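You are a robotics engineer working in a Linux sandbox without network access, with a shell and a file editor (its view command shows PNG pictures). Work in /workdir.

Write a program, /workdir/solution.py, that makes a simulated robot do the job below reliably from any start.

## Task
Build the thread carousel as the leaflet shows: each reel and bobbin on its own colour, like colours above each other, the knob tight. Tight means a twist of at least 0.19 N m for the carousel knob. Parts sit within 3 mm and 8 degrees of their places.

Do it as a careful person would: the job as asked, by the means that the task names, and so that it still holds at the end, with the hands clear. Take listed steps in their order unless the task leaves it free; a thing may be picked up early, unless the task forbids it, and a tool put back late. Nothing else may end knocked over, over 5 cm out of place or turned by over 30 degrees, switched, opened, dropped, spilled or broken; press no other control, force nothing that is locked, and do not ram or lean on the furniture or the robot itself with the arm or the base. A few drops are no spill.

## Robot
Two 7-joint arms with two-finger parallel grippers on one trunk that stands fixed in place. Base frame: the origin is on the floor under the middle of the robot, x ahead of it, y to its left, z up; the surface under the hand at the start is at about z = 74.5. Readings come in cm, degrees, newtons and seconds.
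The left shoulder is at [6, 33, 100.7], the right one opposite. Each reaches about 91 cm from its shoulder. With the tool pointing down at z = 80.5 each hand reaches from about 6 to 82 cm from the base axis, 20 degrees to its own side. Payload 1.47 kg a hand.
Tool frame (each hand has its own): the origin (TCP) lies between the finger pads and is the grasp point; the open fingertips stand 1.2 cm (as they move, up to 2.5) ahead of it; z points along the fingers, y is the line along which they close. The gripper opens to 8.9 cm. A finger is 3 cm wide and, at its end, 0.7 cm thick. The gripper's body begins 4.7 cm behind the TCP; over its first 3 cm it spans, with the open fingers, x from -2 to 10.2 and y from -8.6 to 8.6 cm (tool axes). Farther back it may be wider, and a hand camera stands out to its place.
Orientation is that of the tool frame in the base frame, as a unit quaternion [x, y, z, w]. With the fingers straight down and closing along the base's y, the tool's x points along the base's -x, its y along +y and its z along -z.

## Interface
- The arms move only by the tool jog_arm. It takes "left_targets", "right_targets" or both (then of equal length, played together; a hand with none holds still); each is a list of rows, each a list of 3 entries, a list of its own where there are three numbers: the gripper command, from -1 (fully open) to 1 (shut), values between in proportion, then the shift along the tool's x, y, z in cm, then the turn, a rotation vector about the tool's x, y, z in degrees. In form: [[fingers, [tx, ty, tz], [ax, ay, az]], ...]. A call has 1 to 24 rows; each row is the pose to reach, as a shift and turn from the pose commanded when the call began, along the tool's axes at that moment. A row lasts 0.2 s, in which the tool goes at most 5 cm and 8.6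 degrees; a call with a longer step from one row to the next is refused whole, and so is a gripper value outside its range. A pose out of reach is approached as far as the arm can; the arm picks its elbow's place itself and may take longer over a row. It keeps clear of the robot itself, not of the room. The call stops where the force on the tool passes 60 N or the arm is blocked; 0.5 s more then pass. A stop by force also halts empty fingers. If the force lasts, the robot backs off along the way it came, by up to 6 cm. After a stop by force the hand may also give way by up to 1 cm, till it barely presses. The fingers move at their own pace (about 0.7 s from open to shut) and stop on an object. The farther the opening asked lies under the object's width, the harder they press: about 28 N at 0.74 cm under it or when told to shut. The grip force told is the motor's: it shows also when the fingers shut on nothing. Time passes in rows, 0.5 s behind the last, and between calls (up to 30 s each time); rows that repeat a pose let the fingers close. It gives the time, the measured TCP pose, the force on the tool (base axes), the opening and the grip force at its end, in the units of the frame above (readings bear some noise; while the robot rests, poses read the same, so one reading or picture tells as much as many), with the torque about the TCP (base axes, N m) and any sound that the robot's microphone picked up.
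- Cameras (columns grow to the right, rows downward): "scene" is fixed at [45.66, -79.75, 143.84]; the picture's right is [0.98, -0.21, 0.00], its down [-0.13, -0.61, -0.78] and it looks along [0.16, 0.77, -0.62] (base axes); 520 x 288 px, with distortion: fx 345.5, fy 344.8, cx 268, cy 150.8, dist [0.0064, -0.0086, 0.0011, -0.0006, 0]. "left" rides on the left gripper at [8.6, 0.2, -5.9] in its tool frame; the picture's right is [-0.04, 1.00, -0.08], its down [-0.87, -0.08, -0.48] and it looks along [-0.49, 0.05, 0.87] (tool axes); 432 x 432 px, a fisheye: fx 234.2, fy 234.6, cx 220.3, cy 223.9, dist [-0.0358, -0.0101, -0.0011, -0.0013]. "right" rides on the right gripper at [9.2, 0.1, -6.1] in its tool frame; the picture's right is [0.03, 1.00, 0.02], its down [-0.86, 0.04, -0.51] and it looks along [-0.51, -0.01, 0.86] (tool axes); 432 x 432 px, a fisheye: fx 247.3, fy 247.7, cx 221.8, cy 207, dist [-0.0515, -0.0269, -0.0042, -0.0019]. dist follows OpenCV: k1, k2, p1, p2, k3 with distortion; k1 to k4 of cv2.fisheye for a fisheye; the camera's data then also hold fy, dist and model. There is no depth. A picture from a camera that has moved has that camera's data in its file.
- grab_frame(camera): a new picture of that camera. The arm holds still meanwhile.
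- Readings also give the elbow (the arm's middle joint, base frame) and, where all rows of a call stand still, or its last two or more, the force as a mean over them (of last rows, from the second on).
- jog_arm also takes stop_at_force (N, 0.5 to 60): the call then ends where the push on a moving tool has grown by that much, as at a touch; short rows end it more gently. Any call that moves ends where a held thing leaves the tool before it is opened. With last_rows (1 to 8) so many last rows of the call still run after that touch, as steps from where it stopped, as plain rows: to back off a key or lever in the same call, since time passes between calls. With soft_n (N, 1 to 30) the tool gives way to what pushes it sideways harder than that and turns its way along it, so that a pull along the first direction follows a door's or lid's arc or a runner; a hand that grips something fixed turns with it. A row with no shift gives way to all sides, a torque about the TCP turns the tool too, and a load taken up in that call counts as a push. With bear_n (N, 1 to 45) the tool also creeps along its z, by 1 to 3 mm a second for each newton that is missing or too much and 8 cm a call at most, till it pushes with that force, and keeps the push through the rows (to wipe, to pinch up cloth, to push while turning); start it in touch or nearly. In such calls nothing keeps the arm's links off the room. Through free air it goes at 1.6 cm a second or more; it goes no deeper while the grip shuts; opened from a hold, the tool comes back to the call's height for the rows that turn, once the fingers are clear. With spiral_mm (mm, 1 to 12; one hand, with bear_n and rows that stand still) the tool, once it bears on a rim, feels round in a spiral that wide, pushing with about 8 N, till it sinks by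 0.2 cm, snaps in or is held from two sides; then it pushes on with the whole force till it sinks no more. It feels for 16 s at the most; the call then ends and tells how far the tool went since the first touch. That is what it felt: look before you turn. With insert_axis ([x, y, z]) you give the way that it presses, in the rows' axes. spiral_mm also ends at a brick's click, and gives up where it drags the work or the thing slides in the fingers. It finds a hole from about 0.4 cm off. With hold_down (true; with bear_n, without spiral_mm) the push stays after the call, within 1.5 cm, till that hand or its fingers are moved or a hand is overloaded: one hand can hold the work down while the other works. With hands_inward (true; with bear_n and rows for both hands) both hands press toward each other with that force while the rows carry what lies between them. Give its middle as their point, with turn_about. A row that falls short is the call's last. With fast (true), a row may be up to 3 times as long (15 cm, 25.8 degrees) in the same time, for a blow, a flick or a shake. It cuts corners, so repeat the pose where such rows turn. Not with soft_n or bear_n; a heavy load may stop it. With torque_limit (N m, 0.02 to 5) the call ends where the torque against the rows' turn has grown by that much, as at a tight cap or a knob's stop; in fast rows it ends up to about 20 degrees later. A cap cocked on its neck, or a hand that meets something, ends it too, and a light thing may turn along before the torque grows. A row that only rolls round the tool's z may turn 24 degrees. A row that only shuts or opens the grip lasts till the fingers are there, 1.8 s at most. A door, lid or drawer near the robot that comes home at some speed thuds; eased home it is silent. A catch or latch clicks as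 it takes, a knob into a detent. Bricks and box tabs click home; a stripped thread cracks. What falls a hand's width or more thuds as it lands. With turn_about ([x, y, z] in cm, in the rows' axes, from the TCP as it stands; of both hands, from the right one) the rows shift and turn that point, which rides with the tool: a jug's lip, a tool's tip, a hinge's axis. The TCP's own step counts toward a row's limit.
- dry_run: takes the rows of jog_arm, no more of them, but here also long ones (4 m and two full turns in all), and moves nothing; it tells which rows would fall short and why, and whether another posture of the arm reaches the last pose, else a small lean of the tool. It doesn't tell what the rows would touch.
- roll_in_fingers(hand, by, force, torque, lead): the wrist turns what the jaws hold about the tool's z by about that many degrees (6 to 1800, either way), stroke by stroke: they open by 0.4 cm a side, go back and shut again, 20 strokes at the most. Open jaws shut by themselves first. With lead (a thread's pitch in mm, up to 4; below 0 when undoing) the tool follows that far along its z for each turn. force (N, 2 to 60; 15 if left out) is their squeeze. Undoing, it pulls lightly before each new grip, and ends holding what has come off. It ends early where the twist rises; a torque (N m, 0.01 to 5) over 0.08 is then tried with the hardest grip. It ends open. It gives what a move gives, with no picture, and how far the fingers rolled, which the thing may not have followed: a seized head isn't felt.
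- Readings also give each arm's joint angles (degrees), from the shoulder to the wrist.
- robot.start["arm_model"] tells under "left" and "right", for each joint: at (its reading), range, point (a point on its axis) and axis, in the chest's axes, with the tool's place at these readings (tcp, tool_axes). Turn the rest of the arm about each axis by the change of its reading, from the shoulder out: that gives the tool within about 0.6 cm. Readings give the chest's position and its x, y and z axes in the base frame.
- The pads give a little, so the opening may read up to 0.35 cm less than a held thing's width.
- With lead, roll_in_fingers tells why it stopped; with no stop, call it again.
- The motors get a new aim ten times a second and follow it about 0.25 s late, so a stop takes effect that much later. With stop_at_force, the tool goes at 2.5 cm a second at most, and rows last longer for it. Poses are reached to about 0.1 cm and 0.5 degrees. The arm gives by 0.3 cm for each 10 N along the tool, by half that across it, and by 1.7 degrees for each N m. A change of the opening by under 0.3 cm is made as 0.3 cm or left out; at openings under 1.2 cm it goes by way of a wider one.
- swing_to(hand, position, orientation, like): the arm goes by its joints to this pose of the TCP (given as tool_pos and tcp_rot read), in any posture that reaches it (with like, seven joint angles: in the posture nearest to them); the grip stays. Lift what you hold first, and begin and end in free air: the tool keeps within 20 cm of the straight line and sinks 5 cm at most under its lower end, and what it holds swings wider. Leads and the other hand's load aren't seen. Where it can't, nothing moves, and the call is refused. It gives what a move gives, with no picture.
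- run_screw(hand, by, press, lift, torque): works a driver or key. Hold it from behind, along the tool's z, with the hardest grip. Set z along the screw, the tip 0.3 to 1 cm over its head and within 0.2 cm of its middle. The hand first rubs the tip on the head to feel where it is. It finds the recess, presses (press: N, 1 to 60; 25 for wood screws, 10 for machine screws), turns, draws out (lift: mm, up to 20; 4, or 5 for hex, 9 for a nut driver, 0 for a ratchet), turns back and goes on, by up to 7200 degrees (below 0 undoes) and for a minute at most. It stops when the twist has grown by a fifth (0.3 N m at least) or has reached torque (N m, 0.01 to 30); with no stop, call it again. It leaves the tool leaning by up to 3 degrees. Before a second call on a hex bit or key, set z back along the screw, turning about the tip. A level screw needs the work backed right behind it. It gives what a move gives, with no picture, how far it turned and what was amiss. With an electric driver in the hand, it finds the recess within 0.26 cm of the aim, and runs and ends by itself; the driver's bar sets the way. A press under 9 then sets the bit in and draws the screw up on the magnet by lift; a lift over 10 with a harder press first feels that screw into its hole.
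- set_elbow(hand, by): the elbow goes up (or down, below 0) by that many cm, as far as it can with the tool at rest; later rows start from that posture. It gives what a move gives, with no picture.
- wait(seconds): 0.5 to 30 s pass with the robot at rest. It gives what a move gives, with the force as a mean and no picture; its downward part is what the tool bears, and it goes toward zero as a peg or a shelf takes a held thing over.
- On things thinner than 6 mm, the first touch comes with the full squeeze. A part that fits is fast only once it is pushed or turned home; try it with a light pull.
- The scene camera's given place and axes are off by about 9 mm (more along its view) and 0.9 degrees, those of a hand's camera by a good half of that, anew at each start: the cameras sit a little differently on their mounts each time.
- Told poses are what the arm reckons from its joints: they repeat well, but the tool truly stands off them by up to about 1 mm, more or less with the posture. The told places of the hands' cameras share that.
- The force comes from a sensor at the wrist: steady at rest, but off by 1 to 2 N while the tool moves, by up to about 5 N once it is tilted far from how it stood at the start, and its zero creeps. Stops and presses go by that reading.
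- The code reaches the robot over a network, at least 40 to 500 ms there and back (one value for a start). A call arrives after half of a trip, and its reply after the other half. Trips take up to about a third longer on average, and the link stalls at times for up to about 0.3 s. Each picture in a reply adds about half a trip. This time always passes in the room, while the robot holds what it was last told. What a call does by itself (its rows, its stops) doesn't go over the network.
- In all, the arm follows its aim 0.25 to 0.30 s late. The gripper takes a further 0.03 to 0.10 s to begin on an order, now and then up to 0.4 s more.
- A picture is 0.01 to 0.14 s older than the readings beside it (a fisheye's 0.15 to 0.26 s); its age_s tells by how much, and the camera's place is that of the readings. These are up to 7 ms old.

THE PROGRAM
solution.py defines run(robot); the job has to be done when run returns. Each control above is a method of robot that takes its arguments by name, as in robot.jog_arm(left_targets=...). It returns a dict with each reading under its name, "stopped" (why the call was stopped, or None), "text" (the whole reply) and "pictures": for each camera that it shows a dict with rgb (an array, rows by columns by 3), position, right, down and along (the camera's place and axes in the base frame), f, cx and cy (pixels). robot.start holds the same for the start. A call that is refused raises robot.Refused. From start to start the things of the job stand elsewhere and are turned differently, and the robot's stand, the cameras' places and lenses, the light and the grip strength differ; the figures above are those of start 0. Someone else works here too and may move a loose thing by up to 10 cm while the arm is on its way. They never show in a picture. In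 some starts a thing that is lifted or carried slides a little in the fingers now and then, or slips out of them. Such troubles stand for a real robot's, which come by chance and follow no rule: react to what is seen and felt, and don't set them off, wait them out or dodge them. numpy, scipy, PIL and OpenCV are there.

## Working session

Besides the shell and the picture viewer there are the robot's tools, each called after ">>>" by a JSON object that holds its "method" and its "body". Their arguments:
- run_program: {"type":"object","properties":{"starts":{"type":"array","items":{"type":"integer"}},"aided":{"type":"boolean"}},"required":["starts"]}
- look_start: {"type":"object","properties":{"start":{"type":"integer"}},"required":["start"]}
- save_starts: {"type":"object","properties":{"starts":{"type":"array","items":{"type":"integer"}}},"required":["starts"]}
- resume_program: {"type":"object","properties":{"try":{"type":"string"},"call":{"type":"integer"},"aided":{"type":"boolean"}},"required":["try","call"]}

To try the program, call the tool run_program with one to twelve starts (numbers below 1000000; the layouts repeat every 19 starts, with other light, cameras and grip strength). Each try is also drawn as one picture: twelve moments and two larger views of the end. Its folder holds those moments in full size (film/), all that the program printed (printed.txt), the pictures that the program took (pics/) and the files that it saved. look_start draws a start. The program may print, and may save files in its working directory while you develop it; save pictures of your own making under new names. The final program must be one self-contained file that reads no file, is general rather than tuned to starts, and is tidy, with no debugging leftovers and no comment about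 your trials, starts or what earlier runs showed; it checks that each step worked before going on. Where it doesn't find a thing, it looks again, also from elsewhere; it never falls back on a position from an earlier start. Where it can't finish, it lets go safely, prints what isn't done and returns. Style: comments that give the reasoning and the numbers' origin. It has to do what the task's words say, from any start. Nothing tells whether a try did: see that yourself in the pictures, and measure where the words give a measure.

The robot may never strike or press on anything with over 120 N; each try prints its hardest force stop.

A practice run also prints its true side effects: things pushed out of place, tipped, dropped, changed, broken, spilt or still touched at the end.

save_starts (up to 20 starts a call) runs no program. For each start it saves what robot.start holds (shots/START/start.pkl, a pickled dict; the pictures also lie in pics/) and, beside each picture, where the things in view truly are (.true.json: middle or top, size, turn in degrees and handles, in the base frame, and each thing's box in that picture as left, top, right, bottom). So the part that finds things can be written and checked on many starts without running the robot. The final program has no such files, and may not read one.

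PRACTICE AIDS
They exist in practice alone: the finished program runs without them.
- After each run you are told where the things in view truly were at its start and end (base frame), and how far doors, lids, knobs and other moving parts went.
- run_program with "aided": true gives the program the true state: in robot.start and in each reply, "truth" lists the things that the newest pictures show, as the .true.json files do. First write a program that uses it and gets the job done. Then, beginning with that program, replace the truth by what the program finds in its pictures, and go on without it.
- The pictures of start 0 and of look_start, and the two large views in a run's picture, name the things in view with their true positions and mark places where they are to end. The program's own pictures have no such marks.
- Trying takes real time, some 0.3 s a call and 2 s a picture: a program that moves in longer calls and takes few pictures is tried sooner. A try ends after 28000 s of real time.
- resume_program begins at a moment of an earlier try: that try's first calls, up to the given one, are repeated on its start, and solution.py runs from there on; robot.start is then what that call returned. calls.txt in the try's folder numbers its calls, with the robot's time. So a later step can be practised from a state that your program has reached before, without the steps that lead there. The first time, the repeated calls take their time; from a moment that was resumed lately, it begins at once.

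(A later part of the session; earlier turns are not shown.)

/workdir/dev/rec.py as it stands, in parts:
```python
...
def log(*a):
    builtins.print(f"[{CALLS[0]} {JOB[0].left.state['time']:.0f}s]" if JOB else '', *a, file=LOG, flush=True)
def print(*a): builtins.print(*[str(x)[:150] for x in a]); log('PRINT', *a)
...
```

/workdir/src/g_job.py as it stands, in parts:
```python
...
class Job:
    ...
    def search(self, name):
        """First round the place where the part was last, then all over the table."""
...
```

View /workdir/runs/030_start5003/film.png

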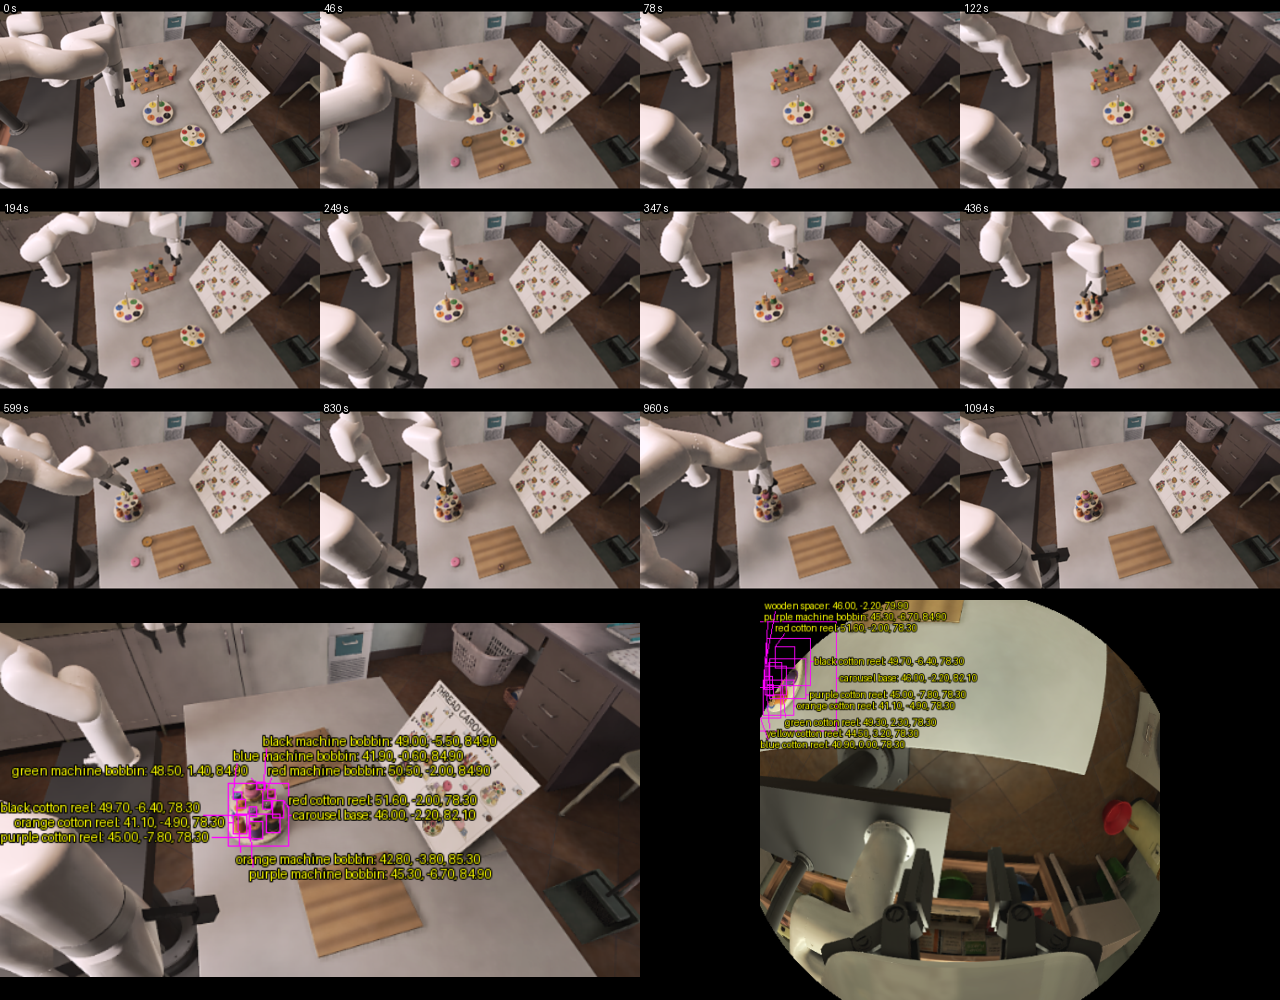

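```bash
cd /workdir && cp dev/o.png dev/ends030.png; sed -n 1,3p runs/030_start5003/calls.txt | cut -c1-200; echo; awk 'NR>=235 && NR<=385' runs/030_start5003/calls.txt | cut -c1-60 | paste - - - | cut -c1-190; cat dev/rec.py; cat dev/load.py; cat dev/res.py; cat dev/r2.py; cat mk.sh lg.sh
```

```text
1 3.0 s jog_arm
2 8.6 s jog_arm
3 8.7 s grab_frame

235 535.2 s jog_arm	236 538.7 s jog_arm	237 540.2 s jog_arm
238 541.7 s jog_arm	239 541.8 s grab_frame	240 551.1 s jog_arm
241 551.3 s grab_frame	242 555.5 s jog_arm	243 555.7 s grab_frame
244 557.5 s jog_arm	245 561.5 s jog_arm	246 561.7 s grab_frame
247 563.4 s jog_arm	248 563.5 s grab_frame	249 564.8 s jog_arm
250 568.4 s jog_arm	251 569.9 s jog_arm	252 571.4 s jog_arm
253 571.6 s grab_frame	254 579.5 s jog_arm	255 579.7 s grab_frame
256 583.9 s jog_arm	257 584.1 s grab_frame	258 585.9 s jog_arm
259 588.2 s jog_arm	260 593.7 s jog_arm	261 593.9 s grab_frame
262 596.3 s jog_arm	263 596.5 s grab_frame	264 599.1 s jog_arm
265 599.2 s grab_frame	266 601.9 s jog_arm	267 602.0 s grab_frame
268 613.5 s jog_arm	269 617.8 s jog_arm	270 617.9 s grab_frame
271 622.1 s jog_arm	272 622.3 s grab_frame	273 624.0 s jog_arm
274 629.0 s jog_arm	275 629.1 s grab_frame	276 630.8 s jog_arm
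277 631.0 s grab_frame	278 632.3 s jog_arm	279 635.6 s jog_arm
280 637.1 s jog_arm	281 638.5 s jog_arm	282 638.7 s grab_frame
283 645.5 s jog_arm	284 645.7 s grab_frame	285 650.0 s jog_arm
286 650.1 s grab_frame	287 652.0 s jog_arm	288 658.1 s jog_arm
289 660.7 s jog_arm	290 660.9 s grab_frame	291 662.6 s jog_arm
292 662.7 s grab_frame	293 664.0 s jog_arm	294 667.5 s jog_arm
295 669.0 s jog_arm	296 670.5 s jog_arm	297 670.6 s grab_frame
298 676.9 s jog_arm	299 677.1 s grab_frame	300 681.3 s jog_arm
301 681.5 s grab_frame	302 683.3 s jog_arm	303 689.3 s jog_arm
304 690.2 s jog_arm	305 690.4 s grab_frame	306 692.1 s jog_arm
307 692.2 s grab_frame	308 693.5 s jog_arm	309 697.3 s jog_arm
310 698.8 s jog_arm	311 700.3 s jog_arm	312 700.4 s grab_frame
313 706.5 s jog_arm	314 706.7 s grab_frame	315 710.9 s jog_arm
316 711.1 s grab_frame	317 712.7 s jog_arm	318 714.9 s jog_arm
319 719.0 s jog_arm	320 719.2 s grab_frame	321 721.8 s jog_arm
322 722.0 s grab_frame	323 724.4 s jog_arm	324 724.5 s grab_frame
325 727.2 s jog_arm	326 727.3 s grab_frame	327 734.1 s jog_arm
328 734.2 s grab_frame	329 738.5 s jog_arm	330 738.7 s grab_frame
331 740.5 s jog_arm	332 745.5 s jog_arm	333 745.6 s grab_frame
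334 747.3 s jog_arm	335 747.5 s grab_frame	336 748.8 s jog_arm
337 752.2 s jog_arm	338 753.7 s jog_arm	339 755.2 s jog_arm
340 755.4 s grab_frame	341 759.6 s jog_arm	342 759.8 s grab_frame
343 763.8 s jog_arm	344 764.0 s grab_frame	345 765.8 s jog_arm
346 770.2 s jog_arm	347 770.3 s grab_frame	348 774.1 s jog_arm
349 775.9 s jog_arm	350 777.3 s jog_arm	351 781.9 s jog_arm
352 783.1 s swing_to	353 787.1 s jog_arm	354 787.2 s grab_frame
355 791.8 s jog_arm	356 792.0 s grab_frame	357 793.8 s jog_arm
358 795.3 s jog_arm	359 801.3 s jog_arm	360 802.2 s jog_arm
361 802.4 s grab_frame	362 804.0 s jog_arm	363 804.2 s grab_frame
364 805.5 s jog_arm	365 809.5 s jog_arm	366 811.0 s jog_arm
367 812.5 s jog_arm	368 812.7 s grab_frame	369 817.7 s jog_arm
370 817.9 s grab_frame	371 822.4 s jog_arm	372 822.5 s grab_frame
373 824.4 s jog_arm	374 828.2 s jog_arm	375 828.3 s grab_frame
376 830.0 s jog_arm	377 830.1 s grab_frame	378 831.4 s jog_arm
379 836.9 s jog_arm	380 837.8 s jog_arm	381 839.7 s jog_arm
382 841.2 s jog_arm	383 841.4 s grab_frame	384 847.2 s jog_arm
385 851.0 s jog_arm		

# ---- development recorder ----
import pickle, time, sys, builtins, traceback
np.set_printoptions(suppress=True, precision=2, linewidth=200)
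SHOTS = []; LOG = open('log.txt', 'w'); CALLS = [0]; STATES = {}; JOB = []; TRUTH = {}
def log(*a):
    builtins.print(f"[{CALLS[0]} {JOB[0].left.state['time']:.0f}s]" if JOB else '', *a, file=LOG, flush=True)
def print(*a): builtins.print(*[str(x)[:150] for x in a]); log('PRINT', *a)
_SH = {s.name: s for s in (BASE, DECK, SPACER, REEL, BOBBIN, DISH, CUSHION, KNOB)}
def _t(t): return t and (t.shape.name, t.scale, t.p, t.R, t.colour)
def _u(t): return t and Thing(_SH[t[0]], *t[1:])
def _state(j):
    s = j.scene
    return dict(table=s.table, scale=s.scale, base=_t(s.base), deck=_t(s.deck), colours=s.colours, loose=[_t(t) for t in s.loose.values()], fitted=[(n[0].name, n[1]) for n in s.fitted],
                boards=[b.__dict__ for b in s.boards], leaflet=s.leaflet, on_table=np.packbits(s.on_table),
                arms=[(a.mount.eye, a.mount.R, a.mount.error, a.mount.white, a.asked_opening, _t(a.held), a.parked) for a in j.arms])
def _restore(j, d):
    s = j.scene; s.table, s.scale, s.base, s.deck, s.colours, s.leaflet = d['table'], d['scale'], _u(d['base']), _u(d['deck']), d['colours'], d['leaflet']
    s.loose = {t.name: t for t in map(_u, d['loose'])}; s.fitted = [(_SH[a], b) for a, b in d['fitted']]; s.on_table = np.unpackbits(d['on_table']).reshape(s.on_table.shape) > 0
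    for b in d['boards']: s.boards.append(Board.__new__(Board)); s.boards[-1].__dict__.update(b)
    for a, x in zip(j.arms, d['arms']):
        a.mount.eye, a.mount.R = x[:2]; a.mount.correct(x[2]); a.mount.white, a.asked_opening, a.held, a.parked = x[3], x[4], _u(x[5]), x[6]
def _err(t):
    key = {'reel': f'{t.colour} cotton', 'bobbin': f'{t.colour} machine'}.get(t.shape.name, t.shape.name)
    for n, x in TRUTH.items():
        if key in n: return f"err {t.p - x['centre']} tilt {t.tilt:.1f}/{x['tilt']}"
    return f'at {t.p} tilt {t.tilt:.1f}'
def _look(self):
    r = self.robot.grab_frame(camera=self.side); CALLS[0] += 1
    pic = r["pictures"][self.side]; TRUTH.clear(); TRUTH.update({t['name']: t for t in r.get('truth') or [] if 'centre' in t})
    SHOTS.append(dict(pic={k: v for k, v in pic.items() if k != 'rgb'}, side=self.side, opening=self.opening, truth=r.get('truth'), tag=sys._getframe(1).f_code.co_name + '<' + sys._getframe(2).f_code.co_name, time=self.state['time'], call=CALLS[0],
                      mount=(self.mount.eye, self.mount.R, self.mount.error.copy()), joints=self.read('joint angles'), state=_state(JOB[0])))
    log(' look', len(SHOTS) - 1, SHOTS[-1]['tag'])
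    v = View(pic, self.mount, self.opening); v.index = len(SHOTS) - 1
    return v
Arm.look = _look
def _wrap(cls, name, after=None, before=None):
    f = getattr(cls, name)
    def g(*a, **k):
        if before: before(*a, **k)
        r = f(*a, **k)
        if after: after(r, *a, **k)
        return r
    setattr(cls, name, g)
def _call(r, A, control, **k):
    CALLS[0] += 1; who = [f.name for f in traceback.extract_stack()[:-2] if f.name not in ('g', 'play', 'fly')][-2:]
    h, t = split_axes(A.axes); extra = [l for l in A.state['text'].split('\n') if not l.startswith(('left_', 'right_', 'chest', 'time', 'truth')) and 'allow' not in l]
    log('  ', A.side[0], '.'.join(who), A.tcp, f'h{h:.0f} l{norm(t):.0f} w{A.opening} F', A.read('ft_force'), 'Tz', A.read('torque')[2], 'J' + ','.join(str(round(a)) for a in A.read('joint angles')), *[f'{a}={b}' for a, b in k.items() if 'targets' not in a and a != 'stop_at_force'], ' | '.join(e.split('; the comm')[0][:130] for e in extra))
_wrap(Arm, 'call', _call)
_wrap(Job, '__init__', lambda r, j, robot: JOB.append(j))
def _begin(j, name): STATES[CALLS[0]] = _state(j); log('PART', title(name))
_wrap(Job, 'fit_part', before=_begin)
_track = track
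def track(thing, views, others, *a, **k):
    t = _track(thing, views, others, *a, **k); log(' track', title(t.name), len(views), f'sc {t.score:.2f} moved', t.p - thing.p, f'{rotvec_of(t.R @ thing.R.T)[2]:.1f}', _err(t)); return t
_wrap(Job, 'see_load', lambda r, j, A, v: log(' load', f'sc {match(A.load, [v])[0]:.2f} {A.held.p} {_err(A.load)}'))
_wrap(Job, 'scan', lambda r, j, A, l, W: [log(' found', title(n), *((f'{j.scene.loose[n].score:.2f}', j.scene.loose[n].p, _err(j.scene.loose[n])) if n in j.scene.loose else ['NOT'])) for n in W])
_run = run
def run(robot):
    t0 = time.time(); c0 = time.process_time()
    try:
        (resumed if 'resumed' in globals() else _run)(robot)
    finally:
        builtins.print(f'real {time.time() - t0:.0f} cpu {time.process_time() - c0:.0f}')
        pickle.dump(SHOTS, open('shots.pkl', 'wb')); pickle.dump(STATES, open('states.pkl', 'wb'))
import pickle, glob, sys, time, os
sys.path.insert(0,'/workdir/dev')
from mont import mont
for f in sorted(glob.glob('/workdir/src/[a-z]_*.py')):
    exec(compile(open(f).read(), f, 'exec'))
np.set_printoptions(suppress=True, precision=2, linewidth=200)
def shots_of(k):
    d = k if isinstance(k,str) else ('/workdir/runs/009_start%d' if k < 12 else '/workdir/runs/010_start%d') % k
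    return pickle.load(open(d + '/shots.pkl', 'rb'))
def views_of(S, keep_error=False):
    mounts = {}; V = []
    for i, s in enumerate(S):
        key = (s['side'], tuple(s['mount'][2])) if keep_error else s['side']
        if key not in mounts:
            m = Mount.__new__(Mount); m.eye, m.R = s['mount'][:2]; m.correct(s['mount'][2] if keep_error else np.zeros(6)); mounts[key] = m
        v = View(s['pic'], mounts[key], s['opening']); v.index = i; v.truth = s['truth']; v.side = s['side']; V.append(v)
    return V, mounts
def survey_of(k, side):
    CAL=pickle.load(open('/workdir/dev/cal.pkl','rb'))[k][side]
    S=shots_of(k); idx=range(2,13) if side=='right' else range(13,25)
    V,M=views_of([S[i] for i in idx]); M[side].correct(CAL[0]); M[side].white=np.median([v.rgb[60:300:4,60:-60:4] for v in V[:5]],axis=(0,1,2))
    return V, CAL[1], CAL[2], Thing(BASE,CAL[1],CAL[3],CAL[4])
def truth_things(T,scale):
    out=[]
    for t in T:
        n=t['name']; sh=REEL if 'reel' in n else BOBBIN if 'machine' in n else SPACER if 'spacer' in n else BASE if 'base' in n else DECK if 'deck' in n else DISH if 'dish' in n else CUSHION if 'cushion' in n else KNOB if 'knob' in n else None
        if sh is None: continue
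        th=Thing(sh,scale,t['centre'],turn((t['yaw']-90)*UP),n.split()[0] if sh in (REEL,BOBBIN) else None); th.true_tilt=t['tilt']; th.raw=t; out.append(th)
    return out
def draw(view,things,sc=2,col=(0,255,255),others=()):
    im=cv2.resize(np.clip(view.rgb*1.15,0,255).astype(np.uint8),None,fx=sc,fy=sc,interpolation=cv2.INTER_CUBIC)
    for t in things:
        P,_,_=visible_outline(t,view,others)
        for u in (view.project(P)+.5)*sc-.5: cv2.circle(im,(int(u[0]*16),int(u[1]*16)),10,col,-1,cv2.LINE_AA,4)
    return im
SH={s.name:s for s in (BASE,DECK,SPACER,REEL,BOBBIN,DISH,CUSHION,KNOB)}
def found_of(k): return [Thing(SH[f[0]],*f[1:]) for f in pickle.load(open(f'/workdir/dev/found{k}.pkl','rb'))]
class FakeArm(Arm):
    def __init__(s,side):
        s.side=side; s.sign=1 if side=='left' else -1; s.shoulder=np.array([6,33.*s.sign,100.7]); s.held=None; s.state={}; s.put(np.array([45,0,100.]),tool_axes(0))
    def put(s,p,axes): s.state[s.side+'_tool_pos']=p; s.state[s.side+'_tcp_rot']=Rotation.from_matrix(axes).as_quat()
def scene_of(k):
    T=found_of(k); B,bare,tz=pickle.load(open(f'/workdir/dev/boards{k}.pkl','rb')); S=Scene(); S.base=T[0]; S.scale=T[0].scale; S.table=tz; S.colours=list(COLOURS)
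    S.boards=[Board(*b) for b in B]; S.boards[0].add_pegs(S.scale); S.leaflet=S.base.p[0]+13
    for t in T[1:]:
        if t.tilt<12: t=t.posed(at_height(t.p,tz+(.8 if t.along(0)[2]-tz>.4 else 0)+t.height/2),swing(t.axis,UP)@t.R)
        S.loose[t.name]=t
    S.on_table=bare|np.any([gap(S.cells,t.p)<t.radius+3+t.height/2 for t in T]+[b.distance(S.cells)<2 for b in S.boards],axis=0)
    return S
_src=open('/workdir/dev/rec.py').read(); exec(_src[_src.index('_SH ='):_src.index('def _err')])
class Run:
    def __init__(s,name):
        s.dir='/workdir/runs/'+name; s.S=pickle.load(open(s.dir+'/shots.pkl','rb'))
        s.files=sorted([f for f in glob.glob(s.dir+'/pics/*.png') if not os.path.basename(f).startswith('000')],key=lambda f:int(os.path.basename(f).split('_')[0]))[-len(s.S):]
    def at(s,call): return next(i for i,x in enumerate(s.S) if x['call']>=call)
    def get(s,i):
        x=s.S[i]; j=Job.__new__(Job); j.scene=Scene(); j.left,j.right=j.arms=[FakeArm('left'),FakeArm('right')]
        for a in j.arms: a.mount=Mount.__new__(Mount)
        _restore(j,x['state']); A=j.left if x['side']=='left' else j.right
        v=View(dict(x['pic'],rgb=cv2.imread(s.files[i])[...,::-1]),A.mount,x['opening']); A.put(v.tcp,v.axes); A.state[A.side+'_opening']=x['opening']
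        v.tag,v.call,v.truth=x['tag'],x['call'],x['truth']; j.failed={n:[] for n in NAMES}
        if A.held: v.load_=A.load
        return j,A,v
def crop(v,things,centre,half=55,sc=4,others=()):
    im=draw(v,things,sc,others=others); u=(v.project(centre)*sc).astype(int); h=half*sc
    return cv2.copyMakeBorder(im,h,h,h,h,0)[max(u[1],0):max(u[1],0)+2*h,max(u[0],0):max(u[0],0)+2*h]

import re as _re
def _resume(robot, cases):
    """cases: {(run, call): function(job)}"""
    for (name, call), f in cases.items():
        t = float(open(f'/workdir/runs/{name}/calls.txt').read().split('\n')[call - 1].split()[1])
        if abs(t - robot.start['time']) < 3:
            robot.start['pictures'] = {s: robot.grab_frame(camera=s)['pictures'][s] for s in ('left', 'right')}
            job = Job(robot); CALLS[0] = call
            st = pickle.load(open(f'/workdir/runs/{name}/states.pkl', 'rb'))
            _restore(job, st[call] if call in st else [s for s in pickle.load(open(f'/workdir/runs/{name}/shots.pkl', 'rb')) if s['call'] <= call][-1]['state'])
            try: f(job)
            except Trouble as e: print('Stopped', e)
            for arm in job.arms:
                if not arm.parked: job.park(arm)
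            print([title(n) for n in NAMES if n not in job.scene.fitted], job.tight)
            return
    print('no case', robot.start['time'])

def resumed(robot):
    def c(job): job.draw_base_near()
    def cr(job):
        t = Scene.towing
        Scene.towing = lambda s, arm, spot: (t(s, arm, spot)[0] + 5 * (arm.side == 'left'), t(s, arm, spot)[1])
        job.draw_base_near()
    _resume(robot, {('023_start55', 66): c, ('023_start52', 64): cr})
#!/bin/sh
cd /workdir; cat src/[a-z]_*.py dev/rec.py "$@" > solution.py; python -m pyflakes solution.py 2>/dev/null | grep -v redefinition; python -m py_compile solution.py
#!/bin/sh
# lg.sh run from to
awk -v a=$2 -v b=$3 '{n=substr($1,2)+0; if(n>=a&&n<=b)print}' /workdir/runs/$1/log.txt | sed -E 's/stopped in row [0-9]+ \((left|right) hand\): //; s/the force on the tool changed by as much as was asked/TOUCH/; s/ +/ /g; s/\[ /[/g; s/ \]/]/g; s/ J[-0-9,]+//; s/Tz -?0\.0[01]? //; s/ [0-9]+s\]/]/'| cut -c1-210
```

```bash
cd /workdir && python - <<'E'
import cv2,glob,numpy as np
fs=[f for f in sorted(glob.glob('runs/030_start5003/pics/*.png')) if int(f.split('/')[-1][:3])>=255]
print(len(fs))
ims=[]
for f in fs:
    im=cv2.resize(cv2.imread(f)[60:400,50:390],(170,170),interpolation=cv2.INTER_AREA)
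    cv2.putText(im,f.split('/')[-1][:5],(2,14),0,.5,(0,255,255),1); ims.append(im)
while len(ims)%9: ims.append(ims[0]*0)
cv2.imwrite('dev/o.png',np.vstack([np.hstack(ims[i:i+9]) for i in range(0,len(ims),9)]))
E
```

```text
67
```

View /workdir/dev/o.png

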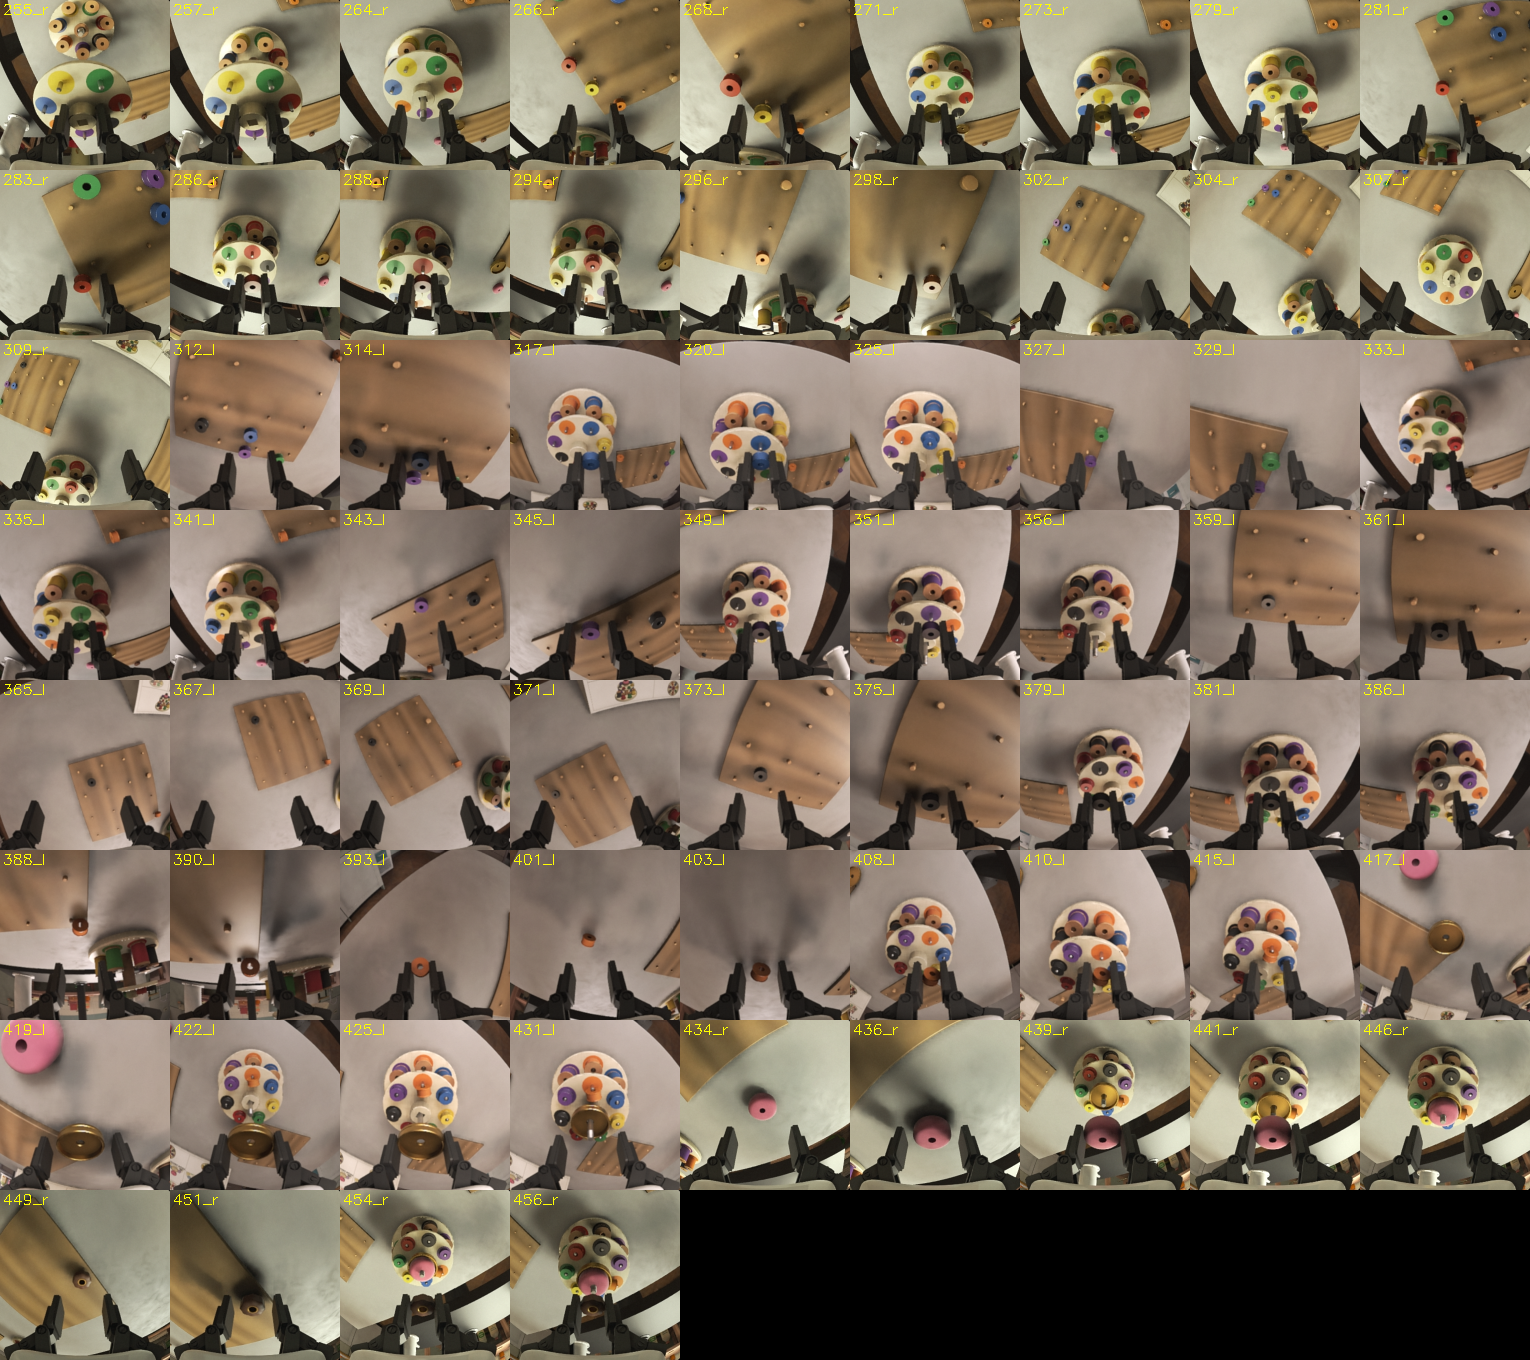

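```bash
cd /workdir && python - <<'E'
import cv2,glob,numpy as np
ims=[]
for n in (390,393,401,403,408,410,415,425):
    f=glob.glob(f'runs/030_start5003/pics/{n}_*.png')[0]
    y=120 if n==425 else 190
    im=cv2.resize(cv2.imread(f)[y:y+150,155:305],(380,380),interpolation=cv2.INTER_CUBIC)
    im=np.clip(255*(im/255.)**0.65,0,255).astype(np.uint8)
    cv2.putText(im,str(n),(2,18),0,.6,(0,255,255),2); ims.append(im)
cv2.imwrite('dev/o.png',np.vstack([np.hstack(ims[i:i+4]) for i in range(0,len(ims),4)]))
E
cat runs/030_start5003/pics/410_left.json; ls runs | tail -30 | tr '\n' ' '
```

```text
{"position": [37.46, -12.27, 95.64], "right": [-0.86, 0.5078, 0.0492], "down": [0.4666, 0.7438, 0.4786], "along": [0.2065, 0.4347, -0.8766], "f": 242.5, "cx": 223.2, "cy": 225.4, "fy": 242.9, "dist": [-0.0423, -0.0132, -0.0037, -0.0009], "model": "fisheye", "age_s": 0.199}028_start61 028_start62 028_start63 028_start64 028_start65 028_start66 029_start2001 029_start2103 029_start2205 029_start2307 029_start2409 029_start2511 029_start2613 029_start2715 029_start2817 029_start2919 029_start3021 029_start3123 030_start4001 030_start4106 030_start4203 030_start4303 030_start4403 030_start4500 030_start4616 030_start4710 030_start4801 030_start4905 030_start5003 030_start5100 
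```

View /workdir/dev/o.png

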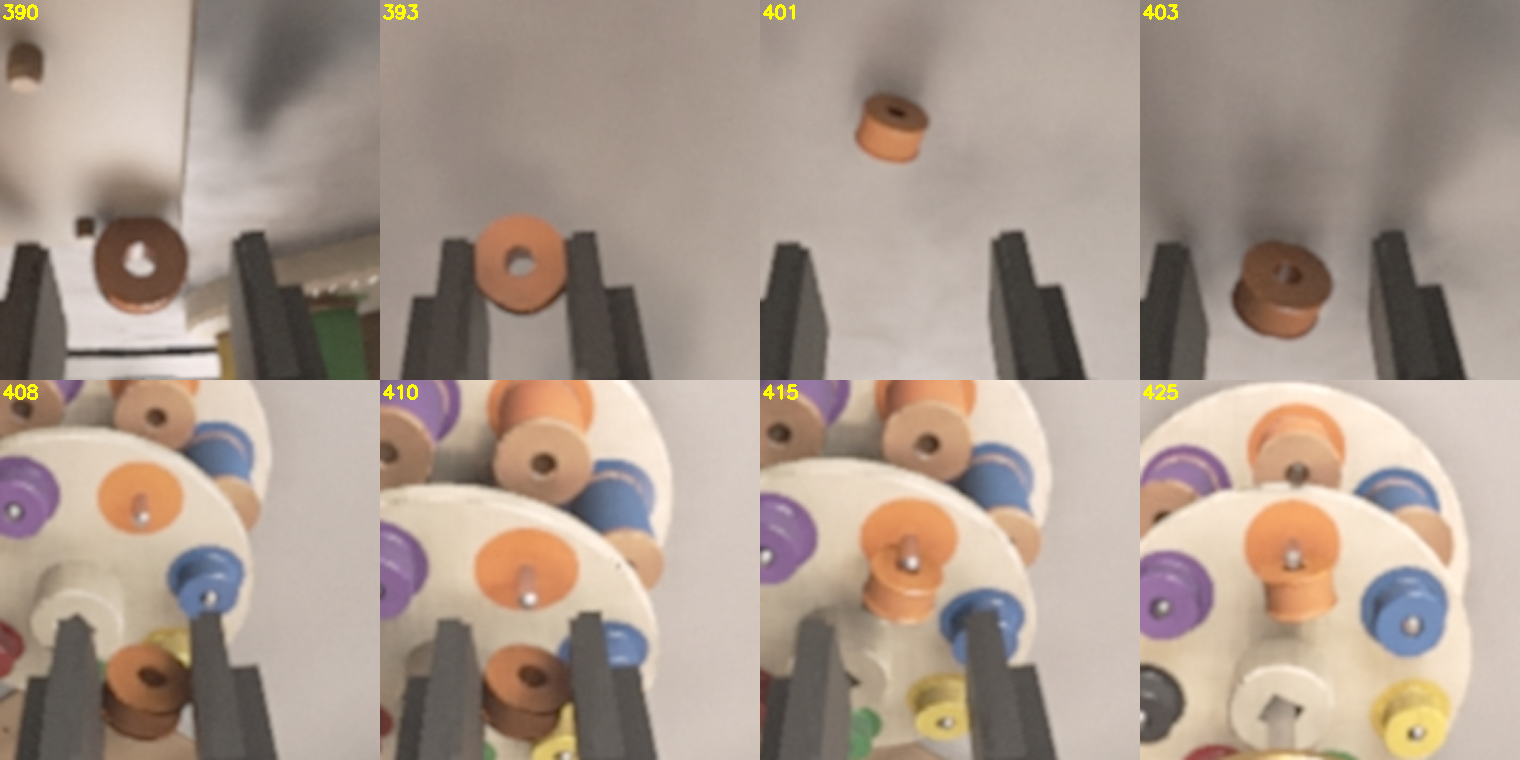

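```bash
cd /workdir && ./mk.sh && cat > dev/dist.py <<'E'
import glob,re,collections,numpy as np,sys
D=collections.defaultdict(list)
for f in sorted(sum([glob.glob(f'runs/{r}_*/log.txt') for r in sys.argv[1:]],[])):
    tag=None
    for l in open(f):
        m=re.search(r' look \d+ (\S+)',l)
        if m: tag=m.group(1)
        m=re.search(r'PART (.*)',l)
        if m: part=m.group(1)
        m=re.search(r'\[(\d+).* track (\w+ )?(\w+) (\d) sc (\S+)',l)
        if m and (m.group(2) or '')+m.group(3)==locals().get('part'): D[(tag.split('<')[0],m.group(3),m.group(4))].append((float(m.group(5)),f.split('/')[1][4:]+':'+m.group(1)+(m.group(2) or '')[:3]))
        m=re.search(r'\[(\d+).* load sc (\S+)',l)
        if m: D[('load '+tag.split('<')[0],part.split()[-1],'1')].append((float(m.group(2)),f.split('/')[1][4:]+':'+m.group(1)+part[:3]))
for k in sorted(D):
    v=sorted(D[k]); s=np.array([x[0] for x in v])
    print(k,len(s),np.percentile(s,[0,2,10,50]).round(2),[f'{a}@{b[5:]}' for a,b in v[:3]])
E
python dev/dist.py 023 028 029
```

```text
('is_seated', 'bobbin', '1') 217 [0.49 0.52 0.6  0.72] ['0.49@2817:235bla', '0.49@56:309bla', '0.5@62:241bla']
('is_seated', 'cushion', '1') 31 [0.44 0.45 0.48 0.58] ['0.44@58:390', '0.45@62:343', '0.46@2205:353']
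('is_seated', 'deck', '1') 32 [0.28 0.61 0.83 0.86] ['0.28@55:547', '0.82@56:222', '0.83@3021:208']
('is_seated', 'dish', '1') 31 [0.54 0.55 0.56 0.61] ['0.54@57:322', '0.55@52:352', '0.55@62:328']
('is_seated', 'reel', '1') 224 [0.21 0.48 0.56 0.65] ['0.21@55:157red', '0.29@55:432bla', '0.36@55:508ora']
('is_seated', 'spacer', '1') 32 [0.53 0.61 0.68 0.81] ['0.53@55:137', '0.66@53:89', '0.67@2919:91']
('load insert', 'bobbin', '1') 434 [0.34 0.45 0.5  0.63] ['0.34@62:236bla', '0.4@2817:230bla', '0.41@57:302yel']
('load insert', 'cushion', '1') 62 [0.46 0.47 0.52 0.57] ['0.46@2613:344cus', '0.47@2001:346cus', '0.49@57:329cus']
('load insert', 'deck', '1') 65 [0.63 0.65 0.67 0.77] ['0.63@48:204dec', '0.64@59:219dec', '0.66@2103:244dec']
('load insert', 'dish', '1') 62 [0.43 0.46 0.5  0.62] ['0.43@57:315dis', '0.46@57:317dis', '0.48@48:317dis']
('load insert', 'knob', '1') 62 [0.47 0.51 0.54 0.64] ['0.47@57:355kno', '0.5@61:394kno', '0.53@2613:365kno']
('load insert', 'reel', '1') 470 [0.25 0.4  0.47 0.57] ['0.25@55:160ora', '0.28@55:158ora', '0.33@57:169yel']
('load insert', 'spacer', '1') 65 [0.54 0.56 0.63 0.73] ['0.54@55:126spa', '0.55@55:114spa', '0.59@2613:95spa']
('load set_down', 'bobbin', '1') 7 [0.57 0.57 0.58 0.65] ['0.57@52:320ora', '0.59@60:317blu', '0.62@2205:304ora']
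('load set_down', 'dish', '1') 2 [0.58 0.58 0.6  0.66] ['0.58@49:331dis', '0.73@61:354dis']
('load set_down', 'reel', '1') 38 [0.43 0.47 0.51 0.62] ['0.43@55:441ora', '0.49@54:187red', '0.49@55:378bla']
('load set_down', 'spacer', '1') 3 [0.66 0.66 0.68 0.77] ['0.66@2715:84spa', '0.77@55:86spa', '0.79@55:104spa']
('look_from', 'reel', '1') 2 [0.7  0.7  0.71 0.75] ['0.7@55:434bla', '0.8@55:159red']
('pick', 'bobbin', '1') 460 [0.06 0.6  0.67 0.8 ] ['0.06@50:244gre', '0.1@52:233gre', '0.4@57:253gre']
('pick', 'bobbin', '2') 228 [0.54 0.65 0.7  0.79] ['0.54@57:253gre', '0.57@57:269bla', '0.63@57:283red']
('pick', 'cushion', '1') 64 [0.21 0.32 0.55 0.67] ['0.21@64:331', '0.24@3123:331', '0.53@51:334']
('pick', 'cushion', '2') 31 [0.53 0.55 0.57 0.66] ['0.53@62:333', '0.57@2817:328', '0.57@50:372']
('pick', 'deck', '1') 69 [0.01 0.21 0.63 0.85] ['0.01@55:511', '0.05@60:201', '0.49@52:202']
('pick', 'deck', '2') 33 [0.68 0.69 0.74 0.83] ['0.68@52:202', '0.7@58:224', '0.71@58:210']
('pick', 'dish', '1') 71 [0.47 0.5  0.54 0.63] ['0.47@57:312', '0.5@48:314', '0.51@3021:314']
('pick', 'dish', '2') 35 [0.48 0.5  0.52 0.6 ] ['0.48@57:312', '0.51@3021:316', '0.52@48:314']
('pick', 'knob', '1') 64 [0.2  0.51 0.55 0.67] ['0.2@57:340', '0.51@2613:359', '0.52@61:389']
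('pick', 'knob', '2') 31 [0.51 0.52 0.56 0.66] ['0.51@61:389', '0.52@2613:359', '0.53@56:359']
('pick', 'reel', '1') 543 [0.02 0.47 0.54 0.65] ['0.02@2001:97yel', '0.02@2919:135ora', '0.03@2715:119blu']
('pick', 'reel', '2') 268 [0.44 0.5  0.56 0.64] ['0.44@57:137red', '0.47@55:462ora', '0.48@2613:151ora']
('pick', 'spacer', '1') 70 [0.44 0.52 0.59 0.76] ['0.44@57:78', '0.52@2613:88', '0.52@2613:90']
('pick', 'spacer', '2') 35 [0.51 0.51 0.59 0.74] ['0.51@2613:90', '0.51@57:78', '0.57@62:79']
```

>>> {"method": "run_program", "body": {"starts": [5003], "aided": true}}

```text
start 5003: the program ran to its end; ended at 1058 s after 406 calls; force stops 0; side effects: none; picture: runs/031_start5003/film.png
truly, at the start (base frame, cm): carousel base middle [61.4, -7.8, 82.1], turned 98.0 degrees; red cotton reel middle [75.5, 16.3, 77.5], turned 43.0 degrees; red machine bobbin middle [52.8, 19.8, 75.9], turned 56.0 degrees; green cotton reel middle [65.5, 30.4, 77.5], turned 66.0 degrees; green machine bobbin middle [54.8, 29.6, 75.9], turned 3.0 degrees; yellow cotton reel middle [50.7, 14.3, 76.8], turned 53.0 degrees; yellow machine bobbin middle [54.6, 15.2, 75.9], turned -82.0 degrees; blue cotton reel middle [60.3, 18.7, 77.5], turned 62.0 degrees; blue machine bobbin middle [61.6, 27.0, 75.9], turned -140.0 degrees; orange cotton reel middle [66.1, 17.5, 77.5], turned -42.0 degrees; orange machine bobbin middle [58.1, 10.6, 75.9], turned 84.0 degrees; purple cotton reel middle [64.6, 22.8, 77.5], turned -56.0 degrees; purple machine bobbin middle [60.9, 30.4, 75.9], turned -56.0 degrees; black cotton reel middle [72.9, 33.7, 77.5], turned 118.0 degrees; black machine bobbin middle [68.9, 28.8, 75.9], turned -35.0 degrees; wooden spacer middle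 [79.3, 21.1, 78.3], turned 118.0 degrees
truly, at the end (base frame, cm): carousel base middle [46.4, -1.9, 82.1], turned 90.0 degrees; red cotton reel middle [52.1, -2.0, 78.3], turned -53.0 degrees; red machine bobbin middle [50.8, -1.8, 84.9], turned 4.0 degrees; green cotton reel middle [50.0, 2.5, 78.3], turned -60.0 degrees; green machine bobbin middle [49.1, 1.7, 84.9], turned 11.0 degrees; yellow cotton reel middle [45.3, 3.6, 78.3], turned -180.0 degrees; yellow machine bobbin middle [45.3, 2.5, 84.9], turned -72.0 degrees; blue cotton reel middle [41.4, 0.5, 78.3], turned -70.0 degrees; blue machine bobbin middle [42.4, 0.0, 84.9], turned -50.0 degrees; orange cotton reel middle [41.3, -4.3, 78.3], turned -83.0 degrees; orange machine bobbin middle [42.4, -3.8, 84.9], turned -124.0 degrees; purple cotton reel middle [45.1, -7.3, 78.3], turned 141.0 degrees; purple machine bobbin middle [45.5, -6.1, 84.9], turned -17.0 degrees; black cotton reel middle [50.0, -6.3, 78.3], turned -133.0 degrees; black machine bobbin middle [49.2, -5.2, 84.9], turned 3.0 degrees; wooden spacer middle [46.4, -1.8, 79.9], turned 121.0 degrees
The yellow reel: it is not on its seat
The carousel is built.
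real 1596 cpu 107
```

```bash
cd /workdir && grep -n "PRINT\|PART yellow reel" runs/031_start5003/log.txt; n=$(grep "PRINT The yellow" runs/031_start5003/log.txt | sed -E 's/\[([0-9]+).*/\1/'); ./lg.sh 031_start5003 $((n-24)) $((n+32))
```

```text
143:[109 262s] PART yellow reel
163:[120 288s] PRINT The yellow reel: it is not on its seat
319:[214 485s] PART yellow reel
335:[225 511s] PART yellow reel
634:[406 1058s] PRINT The carousel is built.
[96] l push_home.lower [46.57 -1.76 90.59] h15 l10 w2.64 F [-0.1 -2.8 -0.6] TOUCH
[97] l push_home.press [46.57 -1.86 89.78] h12 l10 w2.64 F [0.1 -1.7 -0.6] bear_n=5 spiral_mm=3 the left tool went since the first touch: [0.01, -0.08, -0.83] | it sank and bears again, or is held from two side
[98] l insert.move [46.62 -1.87 99.26] h12 l10 w2.64 F [-0.1 -0.3 -0.2] 
[99] l insert.move [46.45 -1.79 99.17] h15 l10 w2.64 F [0.2 -0.1 0.2] 
[100] look 36 insert<fit_part
[100] load sc 0.87 [-0.98 0.02 4.54] err [-0.12 -0.06 -0.07] tilt 2.2/2
[100] track base 2 sc 0.88 moved [-0.01 0. 0.] -0.0 err [0.03 -0.02 -0.02] tilt 0.0/0
[101] l insert.move [46.35 -1.88 98.53] h15 l12 w2.64 F [0. -0.1 0.2] 
[102] l push_home.lower [46.55 -1.71 94.06] h15 l12 w2.64 F [-0.1 -0.3 0.1] 
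[103] l push_home.lower [46.34 -1.83 93.68] h15 l12 w2.64 F [-0.1 -0.2 0.] TOUCH
[104] l push_home.press [46.48 -1.78 93.2] h15 l12 w2.6 F [-1.4 -0.6 0.8] bear_n=5 soft_n=2 
[105] l push_home.lower [46.44 -1.83 89.09] h15 l12 w2.6 F [-1.2 -0.8 -0.1] TOUCH
[106] l push_home.press [46.36 -1.86 84.99] h15 l12 w2.6 F [-0.7 -1.2 0.5] bear_n=5 spiral_mm=3 the left tool went since the first touch: [-0.07, -0.02, -3.87] | it sank and bears again, or is held from two sid
[107] l let_go.jaws [46.36 -1.86 84.99] h15 l12 w3.32 F [-0.1 0. 0.5] 
[108] l let_go.move [46.41 -1.91 88.97] h15 l12 w3.32 F [-0.1 0.3 0.3] 
[109] look 37 is_seated<fit_part
[109] track base 1 sc 0.89 moved [0.01 -0. 0.] -0.0 err [0.04 -0.02 -0.02] tilt 0.0/0
[109] track spacer 1 sc 0.79 moved [-0.1 0.02 0.] 0.0 err [-0.06 -0. -0.07] tilt 0.0/0
[109] PART yellow reel
[110] l pick.travel [50.66 14.33 83.91] h15 l0 w4.73 F [0. -0.1 0.4] 
[111] look 38 pick<fit_part
[111] track yellow reel 1 sc 0.62 moved [-0.05 0.01 0.] 0.0 err [-0.09 -0.04 -0.1] tilt 0.0/0
[112] l pick.lower [50.6 14.22 79.89] h15 l0 w4.73 F [-0.2 -0.2 0.5] 
[113] look 39 pick<fit_part
[113] track yellow reel 1 sc 0.62 moved [-0. 0.01 0.] 0.0 err [-0.09 -0.02 -0.1] tilt 0.0/0
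[113] track yellow reel 2 sc 0.62 moved [-0. 0.01 0.] 0.0 err [-0.09 -0.03 -0.1] tilt 0.0/0
[114] l pick.jaws [50.61 14.22 79.92] h15 l0 w2.88 F [0.1 -0.1 0.7] 
[115] l insert.travel [45.26 3.75 93.85] h72 l0 w1.72 F [0.3 0.2 0.1] the held thing left the tool
[116] l let_go.jaws [45.23 3.72 93.86] h72 l0 w3.63 F [0.2 0.1 0.] 
[117] l let_go.move [45.24 3.72 97.85] h72 l0 w3.63 F [0.2 0. 0.5] 
[118] look 40 is_seated<fit_part
[118] track base 1 sc 0.97 moved [0.01 -0.03 0.] 0.0 err [0.05 -0.05 -0.02] tilt 0.0/0
[118] track yellow reel 1 sc 0.11 moved [0.13 0.18 0.] 0.0 err [-6.24 -6. 2.25] tilt 0.0/90
[119] l look_from.travel [43.99 0.98 95.73] h-41 l27 w3.63 F [-0.2 -0.1 0.7] 
[120] look 41 look_from<look_at_carousel
[120] track base 1 sc 0.98 moved [-0. 0. 0.] -0.1 err [0.05 -0.05 -0.02] tilt 0.0/0
[120] track base 1 sc 0.98 moved [0. -0. 0.] 0.0 err [0.05 -0.05 -0.02] tilt 0.0/0
[120] track yellow reel 1 sc 0.16 moved [0.23 -0.26 0.] 0.0 err [-6.14 -6.44 2.25] tilt 0.0/90
[120] PRINT The yellow reel: it is not on its seat
[121] l look_from.travel [46. 13.45 94.71] h-27 l23 w8.84 F [0.1 -0.1 0.2] 
[122] look 42 look_from<scan
[123] l look_from.travel [32.56 15.15 96.12] h-35 l12 w8.84 F [0.1 0.2 0.1] 
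[124] look 43 look_from<scan
[125] l look_from.travel [34.6 2.74 94.94] h-47 l21 w8.84 F [-0.1 -0.1 0.1] 
[126] look 44 look_from<scan
[127] l look_from.travel [47.75 1.1 94.03] h-38 l30 w8.84 F [-0.2 -0.1 0.2] Tz 0.02 
[128] look 45 look_from<scan
[128] found yellow reel 0.48 [51.62 9.83 75.76] err [0.02 0.03 -0.24] tilt 88.7/90
[128] PART blue reel
[129] l pick.travel [60.2 18.73 84.74] h-37 l0 w4.8 F [-0.1 0. 0.4] 
[130] look 46 pick<fit_part
[130] track blue reel 1 sc 0.66 moved [-0.01 0.08 0.] -0.0 err [-0.08 0.05 0.] tilt 0.0/0
[131] l pick.lower [60.13 18.7 80.71] h-37 l0 w4.8 F [0.2 -0.1 0.4] 
[132] look 47 pick<fit_part
[132] track blue reel 1 sc 0.61 moved [0.04 -0.02 0.] -0.0 err [-0.05 0.03 0.] tilt 0.0/0
[132] track blue reel 2 sc 0.63 moved [0.02 -0.01 0.] -0.0 err [-0.07 0.04 0.] tilt 0.0/0
[133] l pick.jaws [60.16 18.77 80.72] h-38 l0 w2.97 F [0.1 0.1 -0.1] 
[134] l insert.travel [41.51 0.62 89.41] h-175 l0 w2.93 F [-0.3 -0.2 -0.1] 
[135] look 48 insert<fit_part
[135] load sc 0.62 [0.06 0. 3.22] err [0.03 0.04 -0.01] tilt 0.4/0
[135] track base 1 sc 0.91 moved [0.06 0.03 0.] 0.0 err [0.1 -0.02 -0.02] tilt 0.0/0
[136] l insert.move [41.53 0.59 85.66] h-175 l0 w2.93 F [0.2 0.3 -0.2] 
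[137] look 49 insert<fit_part
[137] load sc 0.64 [0.1 0.02 3.22] err [0.01 0.09 -0.06] tilt 0.3/0
[137] track base 2 sc 0.91 moved [-0.01 0. 0.] 0.0 err [0.09 -0.01 -0.02] tilt 0.0/0
[138] l insert.move [41.57 0.63 84.9] h-175 l0 w2.93 F [-0.1 -0.2 -0.1] 
[139] l push_home.lower [41.59 0.63 82.27] h-175 l0 w2.93 F [0.2 -0.1 0.] 
[140] l let_go.jaws [41.59 0.63 82.28] h-175 l0 w3.63 F [0.2 -0.2 0.2] 
[141] l let_go.move [41.55 0.6 86.3] h-175 l0 w3.63 F [0.1 -0.2 0.2] 
[142] look 50 is_seated<fit_part
[142] track base 1 sc 0.84 moved [-0.02 -0. 0.] 0.0 err [0.07 -0.01 -0.02] tilt 0.0/0
[142] track blue reel 1 sc 0.61 moved [-0.02 -0.04 -0.] 0.0 err [0.02 -0.01 -0.05] tilt 0.0/0
[142] PART green reel
[143] l pick.travel [65.54 30.34 84.69] h-150 l0 w4.73 F [-0.1 0. 0.2] 
[144] look 51 pick<fit_part
[144] track green reel 1 sc 0.71 moved [0.05 0.05 0.] -0.0 err [-0.04 -0.01 0.] tilt 0.0/0
[145] l pick.lower [65.43 30.32 80.73] h-150 l0 w4.73 F [0.1 -0.2 0.3] 
[146] look 52 pick<fit_part
[146] track green reel 1 sc 0.67 moved [0.04 0.04 0.] -0.0 err [-0.01 0.04 0.] tilt 0.0/0
[146] track green reel 2 sc 0.68 moved [0.01 0.02 0.] -0.0 err [-0.03 0.02 0.] tilt 0.0/0
[147] l pick.jaws [65.44 30.32 80.74] h-150 l0 w2.84 F [0.3 -0.2 0.4] 
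[148] l insert.travel [53.7 9.3 87.24] h28 l0 w2.84 F [-0.3 0.3 0.] 
[149] l insert.travel [49.93 2.73 89.47] h84 l0 w2.84 F [0.1 0. -0.1] 
[150] look 53 insert<fit_part
[150] load sc 0.48 [-0.32 0.01 3.24] err [0.01 -0.19 -0.27] tilt 0.2/0
[150] track base 1 sc 0.89 moved [-0.04 -0.02 0.] -0.0 err [0.03 -0.03 -0.02] tilt 0.0/0
[151] l insert.move [50.04 2.81 85.61] h84 l0 w2.84 F [-0.1 -0.5 -0.1] 
[152] look 54 insert<fit_part
[152] load sc 0.47 [-0.33 0.01 3.24] err [0.01 -0.2 -0.23] tilt 0.2/0
[152] track base 2 sc 0.90 moved [0. -0.02 0.] 0.0 err [0.04 -0.05 -0.02] tilt 0.0/0
```

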